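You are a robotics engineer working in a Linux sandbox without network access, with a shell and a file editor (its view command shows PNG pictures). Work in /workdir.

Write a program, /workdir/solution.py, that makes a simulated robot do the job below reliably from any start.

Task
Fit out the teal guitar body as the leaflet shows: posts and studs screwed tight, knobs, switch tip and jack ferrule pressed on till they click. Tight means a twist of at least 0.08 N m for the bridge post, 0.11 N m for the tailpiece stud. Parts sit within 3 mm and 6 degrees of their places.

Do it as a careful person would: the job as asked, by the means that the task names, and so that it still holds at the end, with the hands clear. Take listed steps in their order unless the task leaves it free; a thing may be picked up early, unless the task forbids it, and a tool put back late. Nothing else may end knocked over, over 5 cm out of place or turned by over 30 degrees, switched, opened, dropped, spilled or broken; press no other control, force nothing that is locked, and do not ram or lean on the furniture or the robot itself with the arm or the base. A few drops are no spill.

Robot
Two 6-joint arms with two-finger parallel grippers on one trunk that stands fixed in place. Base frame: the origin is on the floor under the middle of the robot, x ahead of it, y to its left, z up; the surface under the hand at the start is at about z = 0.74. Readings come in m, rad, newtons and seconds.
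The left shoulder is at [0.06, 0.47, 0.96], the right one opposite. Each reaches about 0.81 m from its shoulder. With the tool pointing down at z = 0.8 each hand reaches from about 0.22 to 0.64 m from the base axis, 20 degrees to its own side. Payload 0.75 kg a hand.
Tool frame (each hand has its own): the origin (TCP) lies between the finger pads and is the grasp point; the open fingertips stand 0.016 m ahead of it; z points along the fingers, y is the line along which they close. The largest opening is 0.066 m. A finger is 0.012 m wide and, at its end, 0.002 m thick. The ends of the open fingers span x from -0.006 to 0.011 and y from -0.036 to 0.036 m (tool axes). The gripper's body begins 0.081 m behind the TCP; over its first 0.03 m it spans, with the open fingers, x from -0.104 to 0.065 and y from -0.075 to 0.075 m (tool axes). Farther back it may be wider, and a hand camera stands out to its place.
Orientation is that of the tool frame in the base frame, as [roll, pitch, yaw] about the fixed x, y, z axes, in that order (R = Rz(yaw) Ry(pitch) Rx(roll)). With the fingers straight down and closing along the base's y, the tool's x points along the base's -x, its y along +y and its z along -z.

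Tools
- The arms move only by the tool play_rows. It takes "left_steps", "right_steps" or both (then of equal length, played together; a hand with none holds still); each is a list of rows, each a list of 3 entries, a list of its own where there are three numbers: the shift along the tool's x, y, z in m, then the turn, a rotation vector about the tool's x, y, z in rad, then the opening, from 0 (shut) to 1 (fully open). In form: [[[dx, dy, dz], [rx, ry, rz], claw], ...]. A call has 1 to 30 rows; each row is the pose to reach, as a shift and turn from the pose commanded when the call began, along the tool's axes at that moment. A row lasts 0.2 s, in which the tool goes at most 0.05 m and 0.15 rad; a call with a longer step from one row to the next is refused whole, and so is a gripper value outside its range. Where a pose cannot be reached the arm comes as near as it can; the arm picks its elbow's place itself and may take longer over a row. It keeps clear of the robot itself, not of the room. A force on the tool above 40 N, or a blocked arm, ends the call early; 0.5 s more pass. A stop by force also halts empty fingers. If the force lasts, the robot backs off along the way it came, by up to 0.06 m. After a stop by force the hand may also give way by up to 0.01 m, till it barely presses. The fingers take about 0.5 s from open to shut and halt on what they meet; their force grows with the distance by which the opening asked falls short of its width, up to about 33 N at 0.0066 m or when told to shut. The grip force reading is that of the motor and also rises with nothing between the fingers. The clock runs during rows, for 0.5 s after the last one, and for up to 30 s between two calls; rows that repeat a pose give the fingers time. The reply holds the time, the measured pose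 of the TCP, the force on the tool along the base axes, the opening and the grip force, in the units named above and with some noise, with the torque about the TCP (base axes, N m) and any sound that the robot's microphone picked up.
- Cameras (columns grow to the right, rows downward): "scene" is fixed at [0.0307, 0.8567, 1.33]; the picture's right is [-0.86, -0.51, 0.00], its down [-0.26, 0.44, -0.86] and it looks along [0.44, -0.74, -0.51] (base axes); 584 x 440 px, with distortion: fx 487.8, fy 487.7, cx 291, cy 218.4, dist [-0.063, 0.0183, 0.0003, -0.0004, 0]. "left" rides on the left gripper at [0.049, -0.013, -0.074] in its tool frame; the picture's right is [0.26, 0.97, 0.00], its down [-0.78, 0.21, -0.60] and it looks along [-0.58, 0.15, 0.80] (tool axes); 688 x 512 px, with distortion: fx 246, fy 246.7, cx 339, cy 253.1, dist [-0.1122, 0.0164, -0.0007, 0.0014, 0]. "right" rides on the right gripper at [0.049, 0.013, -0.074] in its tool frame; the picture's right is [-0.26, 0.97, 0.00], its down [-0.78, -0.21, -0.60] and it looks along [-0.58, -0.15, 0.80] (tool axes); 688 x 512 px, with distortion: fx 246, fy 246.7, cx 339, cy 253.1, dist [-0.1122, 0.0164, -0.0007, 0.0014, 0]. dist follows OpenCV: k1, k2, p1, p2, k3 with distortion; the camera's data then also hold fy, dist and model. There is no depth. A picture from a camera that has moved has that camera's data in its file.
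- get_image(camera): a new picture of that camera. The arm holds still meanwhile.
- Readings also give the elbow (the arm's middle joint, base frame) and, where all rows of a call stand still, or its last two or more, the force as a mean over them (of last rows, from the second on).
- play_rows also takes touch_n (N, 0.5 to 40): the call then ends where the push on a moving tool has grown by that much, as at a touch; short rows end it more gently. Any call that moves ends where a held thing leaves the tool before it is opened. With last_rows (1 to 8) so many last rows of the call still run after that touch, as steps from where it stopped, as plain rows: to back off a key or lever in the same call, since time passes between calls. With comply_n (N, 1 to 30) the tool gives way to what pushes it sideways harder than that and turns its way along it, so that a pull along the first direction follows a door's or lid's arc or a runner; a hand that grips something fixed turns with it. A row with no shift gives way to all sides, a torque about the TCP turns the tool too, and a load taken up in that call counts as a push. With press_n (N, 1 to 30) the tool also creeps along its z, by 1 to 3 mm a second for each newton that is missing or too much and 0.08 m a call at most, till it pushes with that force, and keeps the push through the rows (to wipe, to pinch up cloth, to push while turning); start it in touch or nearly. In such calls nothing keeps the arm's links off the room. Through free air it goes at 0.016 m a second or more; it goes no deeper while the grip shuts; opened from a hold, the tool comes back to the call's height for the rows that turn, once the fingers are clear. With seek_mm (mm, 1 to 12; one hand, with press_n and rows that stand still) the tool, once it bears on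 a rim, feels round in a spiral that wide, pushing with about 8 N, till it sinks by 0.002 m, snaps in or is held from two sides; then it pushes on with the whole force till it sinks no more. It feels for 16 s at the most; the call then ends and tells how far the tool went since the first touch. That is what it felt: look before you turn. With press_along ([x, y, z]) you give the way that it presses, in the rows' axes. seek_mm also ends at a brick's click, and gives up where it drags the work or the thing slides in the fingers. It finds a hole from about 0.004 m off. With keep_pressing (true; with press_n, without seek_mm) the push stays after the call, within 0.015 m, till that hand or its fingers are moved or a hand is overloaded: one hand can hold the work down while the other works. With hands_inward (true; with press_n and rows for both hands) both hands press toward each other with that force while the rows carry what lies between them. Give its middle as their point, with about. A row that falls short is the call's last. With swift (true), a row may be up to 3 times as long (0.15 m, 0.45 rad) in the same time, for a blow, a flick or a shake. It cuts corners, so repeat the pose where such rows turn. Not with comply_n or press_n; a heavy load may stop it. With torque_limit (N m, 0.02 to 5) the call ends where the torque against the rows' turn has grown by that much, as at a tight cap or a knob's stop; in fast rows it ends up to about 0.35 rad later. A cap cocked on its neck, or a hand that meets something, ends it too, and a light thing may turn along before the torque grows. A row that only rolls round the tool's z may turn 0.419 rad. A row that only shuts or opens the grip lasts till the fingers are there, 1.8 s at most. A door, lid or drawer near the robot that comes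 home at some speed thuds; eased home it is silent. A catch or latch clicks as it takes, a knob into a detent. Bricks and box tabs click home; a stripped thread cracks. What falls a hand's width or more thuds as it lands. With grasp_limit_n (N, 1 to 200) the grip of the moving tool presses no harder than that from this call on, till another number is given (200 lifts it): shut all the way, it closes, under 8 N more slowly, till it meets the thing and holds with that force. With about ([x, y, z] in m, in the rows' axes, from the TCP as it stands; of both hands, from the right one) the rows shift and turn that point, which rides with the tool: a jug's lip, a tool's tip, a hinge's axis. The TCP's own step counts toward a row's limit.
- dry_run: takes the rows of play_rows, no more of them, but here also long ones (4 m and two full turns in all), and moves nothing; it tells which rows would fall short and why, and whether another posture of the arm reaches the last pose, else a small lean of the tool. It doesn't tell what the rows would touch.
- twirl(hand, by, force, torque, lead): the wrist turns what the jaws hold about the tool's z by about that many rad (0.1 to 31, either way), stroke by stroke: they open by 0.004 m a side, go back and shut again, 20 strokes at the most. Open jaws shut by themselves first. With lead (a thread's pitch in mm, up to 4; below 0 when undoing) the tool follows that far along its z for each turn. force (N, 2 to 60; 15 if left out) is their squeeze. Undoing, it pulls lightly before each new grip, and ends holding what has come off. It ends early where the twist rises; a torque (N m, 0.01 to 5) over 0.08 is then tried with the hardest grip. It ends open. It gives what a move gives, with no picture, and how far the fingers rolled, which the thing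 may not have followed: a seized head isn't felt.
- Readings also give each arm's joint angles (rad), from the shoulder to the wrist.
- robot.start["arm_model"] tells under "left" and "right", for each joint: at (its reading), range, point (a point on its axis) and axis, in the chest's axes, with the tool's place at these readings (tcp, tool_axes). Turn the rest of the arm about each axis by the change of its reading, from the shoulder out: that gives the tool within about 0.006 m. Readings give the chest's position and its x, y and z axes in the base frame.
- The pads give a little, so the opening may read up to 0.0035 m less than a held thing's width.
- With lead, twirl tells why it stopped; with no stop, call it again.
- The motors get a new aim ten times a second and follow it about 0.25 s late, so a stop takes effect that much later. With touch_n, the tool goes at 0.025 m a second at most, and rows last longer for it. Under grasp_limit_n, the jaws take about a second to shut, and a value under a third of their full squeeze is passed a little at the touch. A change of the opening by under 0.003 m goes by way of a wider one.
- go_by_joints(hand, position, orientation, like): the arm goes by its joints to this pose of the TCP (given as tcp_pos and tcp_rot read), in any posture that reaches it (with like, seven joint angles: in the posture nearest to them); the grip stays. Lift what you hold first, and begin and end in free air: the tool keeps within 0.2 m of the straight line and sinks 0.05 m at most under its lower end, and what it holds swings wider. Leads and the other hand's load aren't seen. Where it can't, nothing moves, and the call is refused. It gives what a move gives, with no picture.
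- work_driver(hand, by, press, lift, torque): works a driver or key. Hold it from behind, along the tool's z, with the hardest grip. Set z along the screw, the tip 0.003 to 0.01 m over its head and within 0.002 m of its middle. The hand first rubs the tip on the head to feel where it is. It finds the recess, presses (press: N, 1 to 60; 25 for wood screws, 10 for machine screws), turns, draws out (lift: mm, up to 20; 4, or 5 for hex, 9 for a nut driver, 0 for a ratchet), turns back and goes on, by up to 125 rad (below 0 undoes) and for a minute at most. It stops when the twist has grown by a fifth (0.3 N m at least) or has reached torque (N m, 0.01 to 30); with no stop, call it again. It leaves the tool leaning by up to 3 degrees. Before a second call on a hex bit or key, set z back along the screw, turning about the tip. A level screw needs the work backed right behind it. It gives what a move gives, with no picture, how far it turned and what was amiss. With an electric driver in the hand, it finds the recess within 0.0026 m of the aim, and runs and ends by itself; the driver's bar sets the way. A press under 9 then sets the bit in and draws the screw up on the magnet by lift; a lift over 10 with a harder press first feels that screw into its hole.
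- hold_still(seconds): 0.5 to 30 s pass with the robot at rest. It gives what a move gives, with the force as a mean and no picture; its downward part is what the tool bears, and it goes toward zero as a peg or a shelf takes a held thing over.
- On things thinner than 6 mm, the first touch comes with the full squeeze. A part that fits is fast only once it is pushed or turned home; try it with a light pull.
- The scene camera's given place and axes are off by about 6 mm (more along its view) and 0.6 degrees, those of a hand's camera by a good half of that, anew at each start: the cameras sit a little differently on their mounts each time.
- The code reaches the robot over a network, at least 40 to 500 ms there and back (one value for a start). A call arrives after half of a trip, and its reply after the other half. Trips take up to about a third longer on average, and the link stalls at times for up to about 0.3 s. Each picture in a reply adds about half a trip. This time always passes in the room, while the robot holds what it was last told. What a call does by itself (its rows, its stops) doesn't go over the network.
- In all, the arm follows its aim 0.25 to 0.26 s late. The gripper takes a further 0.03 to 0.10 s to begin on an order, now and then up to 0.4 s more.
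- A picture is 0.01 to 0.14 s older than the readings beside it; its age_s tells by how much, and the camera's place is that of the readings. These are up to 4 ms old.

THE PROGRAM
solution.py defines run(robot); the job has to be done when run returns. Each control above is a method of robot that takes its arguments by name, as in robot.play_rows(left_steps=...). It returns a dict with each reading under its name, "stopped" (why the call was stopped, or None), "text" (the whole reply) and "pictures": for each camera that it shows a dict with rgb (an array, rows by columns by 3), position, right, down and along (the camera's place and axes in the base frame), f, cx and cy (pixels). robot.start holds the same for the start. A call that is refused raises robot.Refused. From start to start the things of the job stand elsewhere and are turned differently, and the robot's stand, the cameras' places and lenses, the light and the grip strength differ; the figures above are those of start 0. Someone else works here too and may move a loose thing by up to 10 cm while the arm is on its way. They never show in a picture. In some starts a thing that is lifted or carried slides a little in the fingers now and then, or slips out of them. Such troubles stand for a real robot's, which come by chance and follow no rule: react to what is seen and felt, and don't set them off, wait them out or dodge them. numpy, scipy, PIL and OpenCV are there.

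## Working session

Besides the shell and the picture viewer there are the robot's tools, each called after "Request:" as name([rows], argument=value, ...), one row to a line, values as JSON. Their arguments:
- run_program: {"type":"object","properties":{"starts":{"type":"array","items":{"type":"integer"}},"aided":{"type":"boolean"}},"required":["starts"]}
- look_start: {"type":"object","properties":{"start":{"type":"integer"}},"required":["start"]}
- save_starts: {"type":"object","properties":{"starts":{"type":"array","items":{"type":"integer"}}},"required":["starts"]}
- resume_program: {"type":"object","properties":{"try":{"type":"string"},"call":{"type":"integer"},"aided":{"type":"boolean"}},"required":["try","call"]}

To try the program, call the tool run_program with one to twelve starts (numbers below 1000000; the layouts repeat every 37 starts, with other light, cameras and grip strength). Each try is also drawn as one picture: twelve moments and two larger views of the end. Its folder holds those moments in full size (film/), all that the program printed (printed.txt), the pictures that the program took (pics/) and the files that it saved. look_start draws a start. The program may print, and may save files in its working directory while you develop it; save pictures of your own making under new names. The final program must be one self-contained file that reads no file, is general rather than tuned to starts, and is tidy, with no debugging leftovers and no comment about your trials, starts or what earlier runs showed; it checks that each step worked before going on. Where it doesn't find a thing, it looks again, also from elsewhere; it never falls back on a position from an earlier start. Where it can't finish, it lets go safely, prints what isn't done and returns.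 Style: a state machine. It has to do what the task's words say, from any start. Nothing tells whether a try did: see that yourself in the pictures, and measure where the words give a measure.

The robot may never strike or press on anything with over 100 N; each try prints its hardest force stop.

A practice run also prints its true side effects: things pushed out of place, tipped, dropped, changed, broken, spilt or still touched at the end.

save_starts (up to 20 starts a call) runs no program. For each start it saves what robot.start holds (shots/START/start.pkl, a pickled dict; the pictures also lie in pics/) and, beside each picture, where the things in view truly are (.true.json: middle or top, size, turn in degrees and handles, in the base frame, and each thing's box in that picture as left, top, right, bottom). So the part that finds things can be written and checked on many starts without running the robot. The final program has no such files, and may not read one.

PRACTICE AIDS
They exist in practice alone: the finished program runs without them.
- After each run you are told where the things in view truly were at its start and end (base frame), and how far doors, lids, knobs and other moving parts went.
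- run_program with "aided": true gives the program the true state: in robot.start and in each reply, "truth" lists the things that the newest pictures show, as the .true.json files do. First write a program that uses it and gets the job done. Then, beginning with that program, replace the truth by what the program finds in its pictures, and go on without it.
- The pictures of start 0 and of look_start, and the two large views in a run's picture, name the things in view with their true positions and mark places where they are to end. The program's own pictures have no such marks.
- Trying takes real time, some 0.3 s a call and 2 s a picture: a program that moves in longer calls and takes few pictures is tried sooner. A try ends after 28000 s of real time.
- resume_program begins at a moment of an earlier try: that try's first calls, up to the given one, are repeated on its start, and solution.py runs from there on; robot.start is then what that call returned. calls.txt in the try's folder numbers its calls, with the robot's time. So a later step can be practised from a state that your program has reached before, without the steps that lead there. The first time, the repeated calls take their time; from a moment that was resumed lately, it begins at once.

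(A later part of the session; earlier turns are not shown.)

```bash
cd /workdir/dev && cat src/a_kin.py src/d_parts.py
```

```text
"""Fits out the guitar body in the order of its leaflet.

Everything is placed by sight: wire-frame models of the fingers, the body and the parts are fitted
to the edges in the hand cameras' pictures. The body doubles as the calibration target of the arms.
Poses are 4 x 4 matrices in metres; the models' own measures are given in millimetres.
"""
from copy import copy
from dataclasses import dataclass, field
from enum import Enum, auto
from functools import cached_property
from itertools import product

import cv2
import numpy as np
from scipy.fft import fft2, ifft2
from scipy.interpolate import CubicSpline
from scipy.ndimage import gaussian_filter1d, maximum_filter1d
from scipy.spatial.transform import Rotation

MM = 1e-3
UP = np.array([0.0, 0.0, 1.0])
norm = np.linalg.norm


# ---------------------------------------------------------------- poses

def rot_x(angle):
    c, s = np.cos(angle), np.sin(angle)
    return np.array([[1, 0, 0], [0, c, -s], [0, s, c]])


def rot_y(angle):
    c, s = np.cos(angle), np.sin(angle)
    return np.array([[c, 0, s], [0, 1, 0], [-s, 0, c]])


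def rot_z(angle):
    c, s = np.cos(angle), np.sin(angle)
    return np.array([[c, -s, 0], [s, c, 0], [0, 0, 1]])


def rot(vector):
    return cv2.Rodrigues(np.array(vector, float))[0]


def rot_vector(matrix):
    return Rotation.from_matrix(matrix).as_rotvec()


def frame(position=(0, 0, 0), axes=np.eye(3)):
    pose = np.eye(4)
    pose[:3, :3], pose[:3, 3] = axes, position
    return pose


def inverse(pose):
    return frame(-pose[:3, :3].T @ pose[:3, 3], pose[:3, :3].T)


def apply(pose, points):
    return points @ pose[:3, :3].T + pose[:3, 3]


def spun(angle):
    return frame(axes=rot_z(angle))


def shifted(pose, shift):
    return frame(pose[:3, 3] + shift, pose[:3, :3])


def twisted(pose, twist, pivot=None):
    """The pose shifted by twist[:3] and turned by twist[3:] about the pivot, along the outer axes."""
    pivot = pose[:3, 3] if pivot is None else pivot
    turn = rot(twist[3:])
    return frame(turn @ (pose[:3, 3] - pivot) + pivot + twist[:3], turn @ pose[:3, :3])


def twist_between(first, second):
    return np.r_[second[:3, 3] - first[:3, 3], rot_vector(second[:3, :3] @ first[:3, :3].T)]


def wrapped(angle, period=2 * np.pi):
    return (angle + period / 2) % period - period / 2


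def yaw_of(pose):
    return np.arctan2(pose[1, 0], pose[0, 0])


def tilt_of(pose):
    return np.arccos(np.clip(pose[2, 2], -1, 1))


def apart(first, second):
    """The level distance between two poses."""
    return norm(first[:2, 3] - second[:2, 3])


# ---------------------------------------------------------------- kinematics

class Linkage:
    """One arm's six joints: waist, shoulder, elbow, forearm roll, wrist pitch, wrist roll."""

    TOOL = np.array([[0.0, 0, 1], [0, 1, 0], [-1, 0, 0]])
    UPPER, BEND, FORE, HAND = 0.30594, 0.1961, 0.3, 0.19973

    def __init__(self, shoulder):
        self.shoulder = np.array(shoulder, float)

    def chain(self, q):
        """The tool's pose, a point on each joint's axis, and the axes."""
        waist = rot_z(q[0])
        elbow = self.shoulder + waist @ rot_y(q[1] + self.BEND)[:, 2] * self.UPPER
        fore = waist @ rot_y(q[1] + q[2] - np.pi / 2)
        wrist = elbow + fore[:, 0] * self.FORE
        hand = fore @ rot_x(q[3]) @ rot_y(q[4])
        tool = frame(wrist + hand[:, 0] * self.HAND, hand @ rot_x(q[5]) @ self.TOOL)
        points = np.array([self.shoulder, self.shoulder, elbow, wrist, wrist, wrist])
        return tool, points, np.array([UP, waist[:, 1], waist[:, 1], fore[:, 0], hand[:, 1], hand[:, 0]])

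    def tool(self, q):
        return self.chain(q)[0]

    def jacobian(self, q):
        tool, points, axes = self.chain(q)
        return np.r_[np.cross(axes, tool[:3, 3] - points).T, axes.T]

    def wrist(self, pose):
        """The way from the shoulder to the wrist."""
        return pose[..., :3, 3] - pose[..., :3, 2] * self.HAND - self.shoulder

    def stretch(self, pose):
        return norm(self.wrist(pose), axis=-1)

    def joints(self, pose):
        """The joint angles for a pose or an array of poses."""
        wrist, stretch = self.wrist(pose), self.stretch(pose)
        upper, fore, span = self.UPPER, self.FORE, np.clip(stretch, 0.02, self.UPPER + self.FORE - 1e-5)
        waist = np.arctan2(wrist[..., 1], wrist[..., 0])
        shoulder = (np.arccos(wrist[..., 2] / stretch) - self.BEND
                    - np.arccos((upper ** 2 + span ** 2 - fore ** 2) / (2 * upper * span)))
        elbow = np.pi + self.BEND - np.arccos((upper ** 2 + fore ** 2 - span ** 2) / (2 * upper * fore))
        dip = shoulder + elbow - np.pi / 2
        ahead = np.stack([np.cos(waist) * np.cos(dip), np.sin(waist) * np.cos(dip), -np.sin(dip)], -1)
        across = np.stack([-np.sin(waist), np.cos(waist), 0 * waist], -1)
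        m = np.stack([ahead, across, np.cross(ahead, across)], -2) @ pose[..., :3, :3] @ self.TOOL.T
        return np.stack([waist, shoulder, elbow, np.arctan2(m[..., 1, 0], -m[..., 2, 0]),
                         np.arccos(np.clip(m[..., 0, 0], -1, 1)), np.arctan2(m[..., 0, 1], m[..., 0, 2])], -1)


# ---------------------------------------------------------------- the parts

@dataclass
class Grip:
    """Where the fingertips go on a part (mm), its width there, and the heading of the tool's x."""
    point: tuple
    width: float
    heading: float = 0.0
    cost: float = 0.0
    seats: bool = True          # whether the part can be seated when held so


@dataclass(eq=False)
class Kind:
    name: str
    shape: Shape
    face: float                 # the height in mm of the level edges by which it is spotted
    period: float               # the turn after which it looks the same; 0 for a round part
    grips: list
    support: float              # the share of its edges that a clear sighting confirms
    light: tuple = (0, 9)       # the range of its brightness against its surroundings
    yellow: tuple = (-9, 9)     # the range of its yellowness
    shelf: float = TABLE        # the height on which it is laid out
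    rests: tuple = ()           # the tilts in degrees at which it can lie when it has fallen over

    @cached_property
    def height(self):
        return self.shape.corners[:, 2].max()

    @cached_property
    def radius(self):
        return norm(self.shape.corners[:, :2], axis=1).max()

    @cached_property
    def middle(self):
        return UP * self.height / 2

    @cached_property
    def filling(self):
        """Points all through the solid."""
        corners = self.shape.corners
        points = np.random.default_rng(0).uniform(corners.min(0), corners.max(0), (1500, 3))
        return points[self.shape.holds(points, -0.4)][:250]

    @cached_property
    def turns(self):
        """The turns that leave it as it was."""
        return np.array([spun(angle) for angle in np.arange(0, 2 * np.pi - 1e-6, self.period or np.pi / 12)])

    def resting(self, tilt):
        """Its pose at a tilt, on a floor at zero and with its middle over the origin."""
        axes = rot_y(tilt)
        return frame((-(axes @ self.middle)[0], 0, -(self.shape.corners @ axes[2]).min()), axes)


def pickup_shape(dot_weight):
    shape = Shape().box((37.6, 69.6), (0, 24), weights=(0.4, 0.4, 0)).loop(rectangle((36.4, 67.8)), 24.8)
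    for x in (-9, 9):
        for y in np.arange(-2.5, 3) * 10.3:
            shape.circle(2.35, 25, (x, y), dot_weight)
    return shape


def ring_shape():
    shape, outside, window = Shape(), rectangle((46.7, 89.7)), rectangle((39.2, 71.2))
    for side in (1, -1):
        shape.box((3.75, 89.7), (0, 8), (side * 21.475, 0), (0, 0, 0))
        shape.box((46.7, 9.25), (0, 8), (0, side * 40.225), (0, 0, 0))
    for corner in outside:
        shape.line((*corner, 0), (*corner, 8), 0.4)
    return shape.loop(outside, 8).loop(outside, 0, 0.4).loop(window, 8).loop(window, 0, 0.4)


def bridge_shape():
    shape = Shape().box((13.1, 91.1), (0, 9.7), weights=(0.3, 0.3, 1))
    for k in np.arange(-2.5, 3):
        shape.box((5.2, 8.4), (9.7, 12.5), (1.4 * k, 10.25 * k), (0.4, 0, 0.2))
    return shape.circle(3.1, 9.7, (0, 37), 2).circle(3.1, 9.7, (0, -37), 2)


def tailpiece_shape():
    shape = Shape().box((17.9, 101.7), (0, 4.6), weights=(1, 1, 0.7)).box((16.4, 57.6), (4.6, 11.3), (0, 0), (0.2, 0.3, 0.5))
    return shape.circle(4.9, 4.6, (0, 41)).circle(4.9, 4.6, (0, -41))


def guard_shape():
    outline = [(-72.1, 23.7), (-75.6, 3.6), (-76.9, -6.3), (-76, -12.6), (-72.9, -18.2), (-66.3, -21.5), (-57.1, -21.8),
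               (-47.1, -19.7), (-37.2, -17.3), (-25.7, -16), (-14.2, -15.5), (-2.8, -16.1), (8.6, -17.4), (20.1, -19.7),
               (31.5, -22), (42.9, -23.5), (54.3, -24.1), (64.3, -22.9), (70.3, -20.1), (74.9, -15.6), (77.3, -9.1),
               (77.3, -2.1), (74.6, 7.7), (68.3, 23.7)]
    shape = Shape(spacing=2).box((154, 47.5), (0, 2.9), weights=(0, 0, 0)).loop(outline, 3, change=BRIGHTER)
    return shape.circle(2.6, 3, (-55, 2.5), 2).circle(2.6, 3, (55, -2.5), 2)


def knob_shape():
    return Shape().cone((12.1, 11.1), (0, 15), weights=(0.7, 1, 0.8)).circle(7.6, 15.4)


def post_shape():
    shape = Shape().cone(3.4, (0, 11), weights=(0.2, 0.5, 0)).cone(9.6, (11, 18.6), weights=(0.2, 0.3, 1))
    return shape.cone(2.2, (18.6, 28.8), weights=(0, 0.7, 0.7))


def stud_shape():
    shape = Shape().cone(3.9, (0, 16.8), weights=(0.5, 1, 0))
    return shape.cone(8.4, (16.8, 30.7), weights=(1, 1, 0)).circle(8.1, 31)


def ferrule_shape():
    shape = Shape().cone(5.8, (0, 12), weights=(0.2, 0.3, 0))
    return shape.cone(9.6, (12, 20.2), weights=(0.2, 0.3, 1)).circle(2.8, 20.2, change=DARKER)


def tip_shape():
    shape = Shape().cone((4.3, 5.35), (0, 12), weights=(1, 1, 0)).cone((5.35, 4.6), (12, 15.5), weights=(0, 1, 0.4))
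    return shape.cone((4.6, 2.8), (15.5, 17.6), weights=(0, 1, 0.4))


def washer_shape():
    return Shape().cone(16.7, (0, 1.6), weights=(0.2, 0, 1)).circle(6.4, 1.6)


def rack_shape():
    shape = Shape(spacing=3).box((34, 170), (0, 20), weights=(0.3, 0, 0.4))
    for y in (-66, -22, 22, 66):
        shape.circle(4.2, 20, (0, y), 2, DARKER)
    return shape


def tray_shape():
    """The tray with its holders, in the frame of the pickguard that lies on it."""
    shape = Shape().box((172, 142), (-17, -11), (0, -40)).box((11, 64), (-11, 0), (-36, -2))
    shape.box((11, 64), (-11, 0), (36, -2)).cone(12, (-11, 3), (53, -80))
    return shape.cone(4, (-11, 5), (0, -80)).cone(9, (-11, -1), (-58, -80))


def bar_grips(width, z, offset):
    return [Grip((0, y, z), width, np.pi / 2, abs(y) / 20) for y in (0, -offset, offset)]


SILVERY, GOLDEN = (-9, 0.17), (0.33, 9)
POST = Kind("bridge post", post_shape(), 18.6, 0, [Grip((0, 0, 12.5), 19)], 0.75, yellow=SILVERY, rests=(61, 90, 126))
STUD = Kind("tailpiece stud", stud_shape(), 31, 0, [Grip((0, 0, 20), 17)], 0.75, yellow=GOLDEN, rests=(90, 150, 180))
FERRULE = Kind("jack ferrule", ferrule_shape(), 20.2, 0, [Grip((0, 0, 16), 20)], 0.75, yellow=SILVERY,
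               rests=(72, 90, 180))
TIP = Kind("switch tip", tip_shape(), 15.5, 0, [Grip((0, 0, 6), 10)], 0.55, (0.75, 9), (-9, 0.35), rests=(85,))
VOLUME_KNOB = Kind("amber knob", knob_shape(), 15, 0, [Grip((0, 0, 4), 24)], 0.75, yellow=GOLDEN, rests=(94, 180))
TONE_KNOB = Kind("black knob", knob_shape(), 15, 0, [Grip((0, 0, 4), 24)], 0.75, (0, 0.8), (-9, 0.25), rests=(94, 180))
WASHER = Kind("switch washer", washer_shape(), 1.6, 0, [Grip((0, 0, -1.3), 33)], 0.8, (0.95, 9), shelf=TABLE + 16 * MM)
GUARD = Kind("pickguard", guard_shape(), 3, 2 * np.pi, [Grip((-12, 4, -0.6), 39, turn) for turn in (0, np.pi)], 0.8,
             shelf=TABLE + 17 * MM)
BLACK_PICKUP = Kind("black pickup", pickup_shape(0.6), 25, np.pi, bar_grips(38, 17.5, 22), 0.65, (0, 0.6))
SILVER_PICKUP = Kind("silver pickup", pickup_shape(0.1), 25, np.pi, bar_grips(38, 17.5, 22), 0.6, (0.7, 9), SILVERY)
RING = Kind("pickup ring", ring_shape(), 8, np.pi,
            bar_grips(47, 2, 30) + [Grip((0, y, 2), 9, 0, 2, False) for y in (-40.3, 40.3)], 0.8, (0.85, 9))
BRIDGE = Kind("bridge", bridge_shape(), 9.7, np.pi, bar_grips(14, 2.5, 24), 0.75, yellow=(-9, 0.3))
TAILPIECE = Kind("tailpiece", tailpiece_shape(), 4.6, np.pi, bar_grips(18, 2.5, 20), 0.65, yellow=GOLDEN)
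RACK = Kind("rack", rack_shape(), 20, np.pi, [], 0.7)
TRAY = tray_shape()


class Fixing(Enum):
    LAID = auto()       # it only lies in its place
    GUIDED = auto()     # it slides into or over something
    PRESSED = auto()
    SCREWED = auto()


@dataclass
class Thread:
    """The height (mm) of a screw's base where its thread begins, the twist (N m) that is tight, and the grip for turning."""
    start: float
    torque: float
    grip: Grip
    pitch: float = 1.25


@dataclass(eq=False)
class Step:
    """A part's place on the body, and the heights (mm) of its base where it meets its seat and when it is home."""
    kind: Kind
    at: tuple
    entry: float
    home: float
    fixing: Fixing
    thread: Thread = None

    def seat(self, height=None):
        return frame(np.array([*self.at, self.home if height is None else height]) * MM)


LEAFLET = [
    *(Step(POST, at, 0, -11, Fixing.SCREWED, Thread(-6, 0.08, Grip((0, 0, 14.2), 20))) for at in POST_HOLES),
    Step(TAILPIECE, np.mean(STUD_HOLES, 0), 0, 0, Fixing.LAID),
    *(Step(STUD, at, 4.6, -11.5, Fixing.SCREWED, Thread(-4, 0.11, Grip((0, 0, 26.5), 17))) for at in STUD_HOLES),
    Step(BRIDGE, np.mean(POST_HOLES, 0), 17.8, 7.6, Fixing.GUIDED),
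    Step(BLACK_PICKUP, CAVITIES[0], 0, -15, Fixing.GUIDED),
    Step(SILVER_PICKUP, CAVITIES[1], 0, -15, Fixing.GUIDED),
    *(Step(RING, at, 9.5, 0, Fixing.GUIDED) for at in CAVITIES),
    Step(GUARD, np.mean(GUARD_PINS, 0), 5.9, 0, Fixing.GUIDED),
    Step(FERRULE, JACK_HOLE, 0, -11.5, Fixing.PRESSED),
    Step(WASHER, SWITCH, 3.9, 0, Fixing.GUIDED),
    Step(TIP, SWITCH, 14.5, 5.7, Fixing.PRESSED),
    *(Step(TONE_KNOB, at, 11.5, 2.3, Fixing.PRESSED) for at in TONE_POTS),
    *(Step(VOLUME_KNOB, at, 11.5, 2.3, Fixing.PRESSED) for at in VOLUME_POTS),
]


# ---------------------------------------------------------------- spotting parts

class Patch:
    """A level rectangle of the room as a raster of square millimetres."""

    def __init__(self, low, high):
        self.low = np.array(low, float)
        self.size = tuple(cv2.getOptimalDFTSize(int(n)) for n in (np.array(high) - low) / MM)

    def points(self, height):
        cells = np.moveaxis(np.indices(self.size), 0, -1)
        return np.dstack([self.low + cells * MM, np.full(self.size, height)])

    def views(self, shots, height):
        """Each shot laid onto the patch, with a weight for every cell."""
        points = self.points(height).astype(np.float32)
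        for shot in shots:
            pixels, sight = shot.project(points), shot.camera[:3, 3] - points
            seen = cv2.erode(shot.shows(pixels).astype(np.uint8), np.ones((5, 5)))
            yield sample(shot.image, pixels), (seen * (sight[..., 2] / (sight ** 2).sum(2)) ** 4).astype(np.float32)

    def edge_field(self, shots, height):
        """The edges on which the shots agree at this height, as complex numbers with the doubled direction."""
        total, weights = 0, 3.0
        for image, weight in self.views(shots, height):
            image = cv2.GaussianBlur(image, (0, 0), 0.7)
            slopes = cv2.Sobel(image, -1, 0, 1) / 8 + 1j * cv2.Sobel(image, -1, 1, 0) / 8
            edges = (slopes ** 2).sum(2)
            total, weights = total + weight * edges / (abs(edges) + 4.0 ** 2), weights + weight
        return total / weights


def spot(shots, patch, kind, floor, tilt, count):
    """The likeliest poses of parts of a kind at a tilt, by matching their edges as seen from above."""
    rest = kind.resting(tilt)
    table = kind.shape.edges(apply(inverse(rest), UP))
    points, tangents, weights = apply(rest, table[:, :3]), table[:, 3:6] @ rest[:3, :3].T, table[:, 9]
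    level = np.median(points[:, 2]) if tilt else kind.face * MM
    weights = weights > 0 if tilt else weights * (abs(points[:, 2] - level) < 0.6 * MM)
    spectrum = fft2(patch.edge_field(shots, floor + level).astype(np.complex64))
    best, yaws = np.zeros(patch.size, np.float32), np.zeros(patch.size)
    span = 2 * np.pi if np.sin(tilt) > 0.1 else kind.period
    for yaw in np.arange(0, span + 1e-6, 2.5 * MM / norm(points[:, :2], axis=1).max()):
        cells = (points @ rot_z(yaw).T / MM).round().astype(int)
        normals = (tangents[:, 1] - 1j * tangents[:, 0]) * np.exp(1j * yaw)
        template = np.zeros(patch.size, np.complex64)
        np.add.at(template, (cells[:, 0], cells[:, 1]), weights * normals ** 2 / (abs(normals) + 1e-9))
        score = ifft2(spectrum * fft2(template).conj()).real / (weights @ abs(normals))
        yaws[score > best] = yaw
        best = np.maximum(best, score).astype(np.float32)
    peaks = np.argwhere((best == cv2.dilate(best, np.ones((13, 13)))) & (best > 0.08))
    peaks = sorted(map(tuple, peaks), key=lambda cell: -best[cell])[:count]
    return [frame((*(patch.low + np.array(cell) * MM), floor), rot_z(yaws[cell])) @ rest for cell in peaks]


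def colour_at(shots, points):
    """The median colour of some points over the shots that show them."""
    colours = [sample(shot.image, pixels)[shot.shows(pixels)] for shot in shots for pixels in [shot.project(points)]]
    colours = np.concatenate(colours)
    return np.median(colours, axis=0) + (1, 0, 0) if len(colours) else np.array([1.0, 0, 0])


def colour_misfit(shots, kind, pose):
    """How far the colour at a pose lies outside the ranges of a kind."""
    outer = kind.filling[norm(kind.filling[:, :2], axis=1) > (0 if kind.period else 0.7 * kind.radius)]
    light, _, yellow = colour_at(shots, apply(pose, outer))
    beside = colour_at(shots, pose[:3, 3] + around(kind.radius + 15 * MM))[0]
    return sum(abs(value - np.clip(value, *limits))
               for value, limits in ((light / beside, kind.light), (yellow / light, kind.yellow)))


def around(radius, count=16):
    angles = np.arange(count) * 2 * np.pi / count
    return radius * np.c_[np.cos(angles), np.sin(angles), 0 * angles]
```

```bash
cd /workdir/dev && cat src/f_bench.py src/g_plan.py src/c_body.py
```

```text
# ---------------------------------------------------------------- what is known of the bench

@dataclass(eq=False)
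class Part:
    kind: Kind
    pose: np.ndarray
    step: Step = None       # set once the part is in its seat
    fast: bool = False      # whether it is home there

    @property
    def middle(self):
        return apply(self.pose, self.kind.middle)

    def solids(self):
        return list(self.kind.shape.solids(self.pose))


def tidied(kind, pose):
    """An almost upright pose made level; a lying round part turned so that its y is level."""
    if tilt_of(pose) < 0.1:
        return frame(apply(pose, kind.middle) - kind.middle, rot_z(yaw_of(pose)))
    if kind.period:
        return pose
    return frame(pose[:3, 3], rot_z(np.arctan2(pose[1, 2], pose[0, 2])) @ rot_y(tilt_of(pose)))


class Bench:
    """The body, the parts and the fixtures, as the cameras have found them."""

    SIDES = {"left": (GUARD, WASHER, VOLUME_KNOB, TONE_KNOB, FERRULE, TIP),
             "right": (RACK, RING, BRIDGE, TAILPIECE, BLACK_PICKUP, SILVER_PICKUP, POST, STUD)}

    def __init__(self, robot):
        self.readings = dict(robot.start)
        self.calibration = Calibration(frame((0.47, 0.08, FACE), rot_z(-np.pi / 2)))
        self.arms = [Arm(robot, self.readings, self.calibration, name) for name in self.SIDES]
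        self.parts, self.decoys = [], []
        self.fixtures = []      # convex clouds of points

    @property
    def body(self):
        return self.calibration.body()

    def missing(self, kind):
        return max(1, sum(step.kind is kind for step in LEAFLET)) - sum(part.kind is kind for part in self.parts)

    def floors(self, points):
        """The height of the table or of the body's face under some points."""
        return np.where(depth_in_body(apply(inverse(self.body), points)) > 0, FACE, TABLE)

    def solids(self, but=None):
        return [solid for part in self.parts if part is not but for solid in part.solids()]

    def relief(self, but=None):
        relief = Relief()
        relief.add(apply(self.body, BODY.rim * MM), convex=False)
        for solid in [*BODY.solids(self.body), *self.fixtures, *self.solids(but)]:
            relief.add(solid)
        return relief

    def add_leaflet(self, shots):
        stand = find_leaflet(shots, self.body)
        self.fixtures.append(apply(stand, np.array(list(product((0, 150), (-214, 214), [3]))) * MM))
        for up in range(0, 300, 15):
            strip = [on_leaflet(*corner) - (5 * MM, 0, 0) for corner in product((-217, 217), (up, up + 15))]
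            self.fixtures.append(apply(stand, np.array(strip)))

    def find_body(self, arm):
        """Finds the body with an arm whose errors are not known yet."""
        fit = search_body(arm.look(), self.body, arm.pose[:3, 3])
        if fit.support > 0.7:
            self.calibration.learn(arm, arm.read(), inverse(arm.pose) @ fit.pose, fit.information)
        return fit.support > 0.7

    def look(self, arm, reaches=(4, 2.5, 1.5, 1.5)):
        """Takes a shot, and improves the calibration by what it shows of the body."""
        shot, tool = arm.look(), arm.pose
        clear = shot.without([solid for solid in self.solids() if solid[:, 2].max() > FACE])
        prior = np.linalg.inv(25 * self.calibration.doubt(arm, arm.read()))
        fit = fit_shape([clear], BODY, self.body, prior, reaches, tool[:3, 3])
        if fit.support > 0.65 and fit.length > 200:
            self.calibration.learn(arm, arm.read(), inverse(tool) @ fit.pose, fit.information)
            shot.camera = arm.pose @ arm.mount
        return shot

    def sightings(self, shots, patch, kind, floor, tilt):
        """Parts that the shots seem to show on a floor, each with its merit."""
        prior = looseness((3, 3, 1.5), 8) if tilt else looseness((3, 3, 1), (0.3, 0.3, 3))
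        for guess in spot(shots, patch, kind, floor, np.radians(tilt), 10 if kind is TIP else 4):
            fit = fit_shape(shots, kind.shape, guess, prior, (3, 2, 1.5), apply(guess, kind.middle))
            part = Part(kind, tidied(kind, fit.pose))
            known = any(decoy.kind is kind and apart(decoy.pose, part.pose) < 5 * MM
                        and decoy.pose[:3, 2] @ part.pose[:3, 2] > 0.9 for decoy in self.decoys)
            if not known and (self.floors(part.middle[None])[0] == FACE) == (floor == FACE):
                yield fit.support / kind.support - 2 * colour_misfit(shots, kind, fit.pose) - 0.1 * bool(tilt), part

    def search(self, shots, patch, kind, floors):
        """Adds the missing parts of a kind that the shots show."""
        known = [*BODY.solids(self.body), *self.solids(), *self.fixtures * (kind.shelf == TABLE)]
        shots = [shot.without(known, 1) for shot in shots]
        sightings, found = [], []
        for tilt, floor in product((0, *kind.rests), floors):
            sightings += self.sightings(shots, patch, kind, floor, tilt)
            found = []
            for merit, part in sorted(sightings, key=lambda sighting: -sighting[0]):
                if merit > 0.65 and all(norm(part.middle - other.middle) > 22 * MM for _, other in found):
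                    found.append((merit, part))
            found = found[:self.missing(kind)]
            if len(found) == self.missing(kind) and all(merit > 0.9 for merit, _ in found):
                break
        self.parts += [part for _, part in found]

    def confirm(self, shot, part):
        """Corrects a loose part's pose by a close shot; tells whether it is there."""
        kind, lying = part.kind, tilt_of(part.pose) > 0.1
        prior = looseness((2.5, 2.5, 1), 5 if lying else (0.3, 0.3, 2))
        fit = search_shape([shot], kind.shape, part.pose, prior, 0.9 * kind.support, pivot=part.middle)
        if fit.support > 0.62 * kind.support:
            part.pose = tidied(kind, fit.pose)
        return fit.support > 0.62 * kind.support


# ---------------------------------------------------------------- the way of a part to its seat

SPARE = 11 * MM     # by how much the fingers open beyond a part's width


@dataclass
class Grasp:
    tool: np.ndarray    # the tool's pose in the part's frame
    width: float
    cost: float
    seats: bool


def grasp_on(kind, grip, pitch, roll=0.0, skew=0.0):
    """The tool leans about the line on which it closes by the pitch, and across it by the roll."""
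    axes = rot_z(grip.heading + skew) @ rot_x(roll) @ rot_y(pitch) @ DOWN
    along_pad = FINGER_OFFSET - (kind.height < 4 * MM) * np.clip(20 * axes[2, 0], -3, 3) * MM
    tool = frame((np.array(grip.point) + 3 * UP) * MM, axes) @ frame((-along_pad, 0, 3 * MM - FINGERTIP))
    half = (grip.width * MM + SPARE) / 2
    lowest = apply(tool, PAD_END + list(product((-4.9 * MM, 4.9 * MM), (-half, half), [0])))[:, 2].min()
    floor = min(grip.point[2], 3) if roll else grip.point[2]
    tool = shifted(tool, UP * (floor * MM - lowest))
    bite = kind.height - apply(tool, PAD_END)[2] - abs(np.sin(roll)) * grip.width * MM / 2
    cost = grip.cost + 1.5 * bool(roll or skew) + 12 * (roll ** 2 + skew ** 2) + (np.inf if roll and bite < 3 * MM else 0)
    return Grasp(tool, grip.width * MM, cost, grip.seats and not (roll or skew))


def grasps_on(kind):
    pitches = np.radians(np.arange(-88, 89, 4) if kind.rests else np.arange(-48, 49, 4))
    slants = np.radians([0, -11, 11, -22, 22] if kind.period == np.pi else [0])
    grasps = [grasp_on(kind, *choice) for choice in product(kind.grips, pitches, slants, slants)]
    return [grasp for grasp in grasps if grasp.cost < np.inf]


class Route:
    """The places where a part can be set down and taken anew, each with the cost of going on from there."""

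    REGRASP, HOPELESS = 4.0, 25.0

    def __init__(self, bench, part, step):
        self.bench, self.kind, self.relief = bench, part.kind, bench.relief(but=part)
        grasps = grasps_on(part.kind)
        taking = self.costs(part.pose, grasps) + [grasp.cost for grasp in grasps]
        handy = set(np.argsort(taking.min(0))[:70]) | {n for n, grasp in enumerate(grasps) if grasp.seats}
        self.grasps, self.taking = [grasps[n] for n in sorted(handy)], taking[:, sorted(handy)]
        self.places = [bench.body @ step.seat(), *self.stages(part)]
        self.leaving = np.array([self.costs(place, self.grasps) for place in self.places])
        self.leaving[0] += [0 if grasp.seats else np.inf for grasp in self.grasps]
        self.onward = np.r_[0, np.full(len(self.places) - 1, np.inf)]
        retaking = self.leaving[1:] + [grasp.cost for grasp in self.grasps] + self.REGRASP
        for _ in range(3):
            self.onward[1:] = (retaking + self.remainder()).min((1, 2))

    def remainder(self):
        """For each arm and grasp, the cost of the best way on."""
        return (self.leaving + self.onward[:, None, None]).min(0)

    def stages(self, part):
        """Free level places in the middle, where both hands reach, and on the part's own side."""
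        body, kind = self.bench.body, self.kind
        spots = np.array([(body[0, 3] + x, y, 0) for x in np.arange(-0.17, 0.1, 0.008) for y in np.arange(-0.44, 0.44, 0.008)])
        spots[:, 2] = self.bench.floors(spots)
        rough = self.bench.relief(but=part)
        for hollow in BODY.hollows:
            rough.add(apply(body, hollow) + 2 * MM * UP)
        rests = [spun(yaw) for yaw in np.arange(0, kind.period or 0.1, np.pi / 6)]
        if tilt_of(part.pose) > 0.5 and kind.rests:
            lying = kind.resting(np.radians(min(kind.rests, key=lambda tilt: abs(tilt - 75))))
            rests += [spun(yaw) @ lying for yaw in np.arange(8) * np.pi / 4]
        for rest in rests:
            poses = np.tile(rest, (len(spots), 1, 1))
            poses[:, :3, 3] += spots
            footprint = np.r_[kind.filling[:60], np.concatenate(list(kind.shape.solids(np.eye(4))))]
            footprint = apply(inverse(rest), apply(rest, footprint) * (1, 1, 0))
            poses = poses[rough.depths(footprint, poses)[:, 2] < 0.7 * MM]
            for anchor, count in (((0.37, 0), 3), ((0.42, 0.3 * np.sign(part.pose[1, 3])), 2)):
                near = poses[np.argsort(norm((poses[:, :2, 3] - anchor) * (0.6, 1), axis=1))]
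                for _ in range(count if kind.period else 2 * count):
                    yield from near[:1]
                    near = near[norm(near[:, :2, 3] - near[:1, :2, 3], axis=1) > 30 * MM]

    def ease(self, arm, tools, opening):
        """The cost of each of an array of tool poses."""
        costs = arm.strain(tools) + 6 * np.arccos(np.clip(-tools[..., 2, 2], -1, 1)) ** 2
        if not self.kind.period:
            costs[abs(tools[..., 2, 1]) > 0.2] = np.inf
        fine = costs < self.HOPELESS
        if fine.any():
            costs[fine] += self.relief.cost(hand_points(opening), tools[fine])
        return costs

    def costs(self, pose, grasps):
        """For each arm and grasp, the cost of holding the part at a pose."""
        tools = pose @ self.kind.turns[:, None] @ np.array([grasp.tool for grasp in grasps])
        widths, costs = np.array([grasp.width for grasp in grasps]), np.zeros((2, len(grasps)))
        for (n, arm), width in product(enumerate(self.bench.arms), set(widths)):
            costs[n, widths == width] = self.ease(arm, tools[:, widths == width], width + SPARE).min(0)
        return costs

    def best_turn(self, arm, pose, tool, opening):
        """The cost of the easiest among the part's equal poses, and the turn to it."""
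        costs = self.ease(arm, pose @ self.kind.turns @ tool, opening)
        return costs.min(), self.kind.turns[costs.argmin()]

    def first_grasp(self):
        """The arm and the grasp to begin with, and the cost of the whole way."""
        costs = self.taking + self.remainder()
        arm, grasp = np.unravel_index(costs.argmin(), costs.shape)
        return self.bench.arms[arm], self.grasps[grasp], costs.min()

    def destination(self, arm, hold, seats):
        """The number of the best place for the part as it is held, and its turn there."""
        options = [self.best_turn(arm, place, inverse(hold), arm.gap + SPARE) for place in self.places]
        costs = np.array([cost for cost, _ in options]) + self.onward
        best = costs[1:].argmin() + 1
        if seats and costs[0] <= costs[best] + 1:
            best = 0
        return best, options[best][1]


# ---------------------------------------------------------------- the guitar body

# The body's frame: the origin lies on its face between the bridge posts, x points to the neck.
TABLE = 0.74
FACE = TABLE + 45 * MM
POST_HOLES = [(0, 37), (0, -37)]
STUD_HOLES = [(-48, 41), (-48, -41)]
JACK_HOLE = (-134, -50)
VOLUME_POTS = [(-7, -90), (-37, -130)]
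TONE_POTS = [(-80, -85), (-98, -125)]
GUARD_PINS = [(50, -70), (160, -75)]
SWITCH = (188, 84)
CAVITIES = [(53, 0), (138, 0)]
BODY_OUTLINE = np.array([
    (245.7, 39.6), (235.7, 41.9), (224.7, 45.7), (223.4, 54.6), (231.0, 64.2), (249.8, 75.3), (269.2, 83.6),
    (272.7, 96.0), (266.5, 107.4), (249.3, 117.1), (224.9, 123.1), (199.9, 123.9), (169.8, 117.6), (139.0, 106.5),
    (119.7, 98.4), (103.0, 96.2), (85.6, 98.8), (61.0, 110.8), (30.2, 128.4), (-0.1, 142.8), (-40.0, 152.1),
    (-80.0, 146.0), (-111.2, 128.3), (-136.0, 97.6), (-153.1, 58.4), (-162.3, 15.2), (-165.0, -25.1),
    (-161.4, -65.7), (-148.8, -104.3), (-126.8, -134.9), (-95.6, -153.5), (-50.1, -162.5), (-9.5, -156.7),
    (26.2, -141.0), (57.1, -120.2), (76.1, -109.5), (97.0, -104.6), (119.6, -107.7), (149.7, -115.0),
    (185.0, -123.1), (214.9, -123.2), (238.7, -117.1), (251.7, -107.1), (254.3, -90.0), (232.8, -77.7),
    (212.2, -65.8), (204.2, -52.6), (207.4, -43.9), (225.0, -40.8), (244.9, -39.0)])


class BodyShape(Shape):
    ROUNDING = 3.9

    def __init__(self):
        super().__init__(spacing=3)
        way = np.r_[0, np.cumsum(norm(np.diff(BODY_OUTLINE, axis=0), axis=1))]
        curve, steps = CubicSpline(way, BODY_OUTLINE), np.arange(0, way[-1], 5.0)
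        self.rim, self.rim_tangents = np.c_[curve(steps), 0 * steps], np.c_[5 * curve(steps, 1), 0 * steps]
        for at in POST_HOLES + STUD_HOLES:
            self.circle(6.7, 0.2, at).circle(4, 0.2, at, change=DARKER)
        self.circle(8.75, 0.2, JACK_HOLE).circle(6, 0.2, JACK_HOLE, change=DARKER)
        for at in CAVITIES:
            self.loop(rectangle((39.4, 71.3), at), 0)
        self.line((240, 27, 0), (176, 27, 0)).line((176, 27, 0), (176, -27, 0)).line((176, -27, 0), (240, -27, 0))
        angles = np.radians(np.arange(30, 360, 60))
        for at in VOLUME_POTS + TONE_POTS:
            self.loop(6.2 * np.c_[np.cos(angles), np.sin(angles)] + at, 2.35, 0.7)
            self.cone(2.85, (2.35, 11), at, (0.5, 1, 0.5))
        for at in GUARD_PINS:
            self.cone(2.4, (0, 5.9), at, (0.5, 1, 0.5))
        squares = ([rectangle((40, 72), at) for at in CAVITIES] + [rectangle((72, 54), (212, 0))]
                   + [rectangle((14, 14), at) for at in POST_HOLES + STUD_HOLES + [JACK_HOLE]]
                   + [rectangle((6, 6), at) for at in self.rim[:, :2]])
        self.hollows = [np.c_[square, np.zeros(4)] * MM for square in squares]
        self.cone(5.8, (0, 3.9), SWITCH, (0.3, 0, 1)).cone(2, (3.9, 14.5), SWITCH, (0, 1, 0))

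    def outlines(self, eye):
        """Adds the far part of the rounded rim, where it stands against the table."""
        outward = np.cross(self.rim_tangents, UP) / norm(self.rim_tangents, axis=1, keepdims=True)
        sight = eye / MM - self.rim
        view = np.c_[(sight * outward).sum(1), sight[:, 2] + self.ROUNDING]
        view /= norm(view, axis=1, keepdims=True)
        points = self.rim + self.ROUNDING * (outward * (view[:, 1:] - 1) - UP * (view[:, :1] + 1))
        far = view[:, 0] < -0.02
        return super().outlines(eye) + [self.rows(points[far], self.rim_tangents[far], 0.3, TEALER)]


def depth_in_body(points):
    """How far points of the body's frame lie inside its outline, in mm."""
    outline = BODY_OUTLINE.astype(np.float32)
    return np.array([cv2.pointPolygonTest(outline, (x / MM, y / MM), True) for x, y, _ in points])


def cover(maps, points, signs, pose):
    """The level pose, searched widely around the given one, at which the maps best match the points' signs."""
    for step, count in ((16 * MM, 14), (6 * MM, 3), (2 * MM, 3)):
        steps = np.arange(-count, count + 1) * step
        shifts = np.array([(x, y, 0) for x in steps for y in steps])[:, None]
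        turned = [pose @ spun(3 * turn) for turn in steps if abs(turn) < 0.1]
        scores = np.array([sum(sample(values, shot.project(apply(each, points) + shifts)) @ signs
                               for shot, values in maps) for each in turned])
        turn, shift = np.unravel_index(scores.argmax(), scores.shape)
        pose = shifted(turned[turn], shifts[shift, 0])
    return pose


def cover_teal(shot, pose):
    grid = np.array([(x, y, 0) for x in range(-210, 330, 12) for y in range(-210, 210, 12)]) * MM
    depth = depth_in_body(grid)
    keep = (depth > -40) & ~((abs(grid[:, 1]) < 50 * MM) & (grid[:, 0] > 28 * MM))
    teal = np.where((shot.image[..., 1] < -8) & (shot.image[..., 2] < 0), 1, -1).astype(np.float32) * shot.free
    return cover([(shot, teal)], grid[keep], np.sign(depth[keep]), pose)


def on_leaflet(across, up):
    """A point of the leaning leaflet, from the middle of its lower edge."""
    return np.array([0.5 * up, across, 2 + 0.866 * up]) * MM


def find_leaflet(shots, body):
    """Lays the white margin of the leaflet onto the shots."""
    pairs = [((y, 9), (y, 0), (-12 * MM, 0, 0)) for y in range(-200, 201, 16)]
    pairs += [((side * 203, up), (side * 226, up), 0) for side in (1, -1) for up in range(10, 290, 14)]
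    points = np.array([(on_leaflet(*inner), on_leaflet(*outer) + off) for inner, outer, off in pairs]).reshape(-1, 3)
    whiteness = [shot.image[..., 0] - 3 * norm(shot.image[..., 1:], axis=2) for shot in shots]
    maps = [(shot, np.clip(white - 100, -60, 60) * shot.free) for shot, white in zip(shots, whiteness)]
    return cover(maps, points, np.tile([1, -1], len(pairs)), frame((body[0, 3] + 0.25, body[1, 3], TABLE)))


def search_body(shot, guess, pivot):
    """Fits the body to a shot whose camera is known only roughly."""
    start, best, dice = cover_teal(shot, guess), Fit(guess), np.random.default_rng(0)
    for attempt in range(16):
        scatter = dice.normal(size=6) * (4 * MM, 4 * MM, 10 * MM, 0.04, 0.04, 0.02) * min(attempt, 1)
        rough = fit_shape([shot], BODY, twisted(start, scatter), looseness(20, 6), (16, 16, 12, 9, 6, 6, 4, 3))
        fit = fit_shape([shot], BODY, rough.pose, looseness(20, 6), (3, 2, 1.5), pivot)
        best = max(best, fit, key=lambda each: each.support)
        if best.support > 0.78:
            break
    return best


BODY = BodyShape()


# ---------------------------------------------------------------- calibration

class Calibration:
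    """A Kalman filter over the body's place and the errors of both arms.

    An arm's errors are its joints' offsets, the twist of its base, the twist of its hand,
    the stretch of its two long links and the give of its forearm.
    """

    ARM = np.array([25, 6, 7, 50, 45, 45, 1.5, 1.5, 0.5, 4, 4, 1, 0.3, 0.3, 0.9, 2, 2, 2, 2.5, 2.5, 40]) * 1e-3
    BODY = np.array([0.1, 0.1, 0.0002, 0.3])
    UNMODELLED = np.diag(np.repeat([0.25 * MM, 0.001], 3) ** 2)
    PLACES = {"left": slice(4, 25), "right": slice(25, 46)}

    def __init__(self, body):
        self.state = np.r_[body[:3, 3], yaw_of(body), np.zeros(42)]
        self.spread = np.diag(np.r_[self.BODY, self.ARM, self.ARM] ** 2)

    def body(self, state=None):
        state = self.state if state is None else state
        return frame(state[:3], rot_z(state[3]))

    def true_pose(self, arm, read, state=None):
        errors = (self.state if state is None else state)[self.PLACES[arm.name]]
        q = arm.linkage.joints(read)
        tool, points, axes = arm.linkage.chain(q)
        offsets = errors[:6] + np.eye(6)[3] * errors[20] * np.cross(tool[:3, 3] - points[3], axes[3])[2]
        pose = twisted(arm.linkage.tool(q + offsets) @ inverse(tool) @ read, errors[6:12], points[0])
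        pose = shifted(pose, errors[18:20] @ np.diff(points[1:4], axis=0))
        return pose @ frame(errors[12:15], rot(errors[15:18]))

    def read_pose(self, arm, true):
        read = true
        for _ in range(5):
            read = read @ inverse(self.true_pose(arm, read)) @ true
        return read

    def misfit(self, arm, read, seen, state):
        """The twist from the modelled tool to the tool that sees the body so, and its slopes."""
        def twist(values):
            return twist_between(self.true_pose(arm, read, values), self.body(values) @ inverse(seen))
        here = twist(state)
        return here, np.array([twist(state + step) - here for step in np.eye(len(state)) * 1e-6]).T / 1e-6

    def doubt(self, arm, read):
        """The covariance of the body's pose against the tool, about the tool's origin."""
        seen = inverse(self.true_pose(arm, read)) @ self.body()
        slopes = self.misfit(arm, read, seen, self.state)[1]
        return slopes @ self.spread @ slopes.T + self.UNMODELLED

    def learn(self, arm, read, seen, information):
        """Takes in the body's pose as it was seen in the tool's frame."""
        noise, state = 3 * np.linalg.inv(information + looseness(100, 30)) + self.UNMODELLED, self.state
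        for _ in range(3):
            misfit, slopes = self.misfit(arm, read, seen, state)
            gain = self.spread @ slopes.T @ np.linalg.inv(slopes @ self.spread @ slopes.T + noise)
            state = self.state - gain @ (misfit + slopes @ (self.state - state))
        kept = np.eye(len(state)) - gain @ slopes
        self.state, self.spread = state, kept @ self.spread @ kept.T + gain @ noise @ gain.T
        self.spread[self.PLACES[arm.name], self.PLACES[arm.name]] += np.diag((0.004 * self.ARM) ** 2)

    def loosen_body(self, distance):
        self.spread[:4, :4] += np.diag(np.array([1, 1, 0, 5]) * distance) ** 2
```

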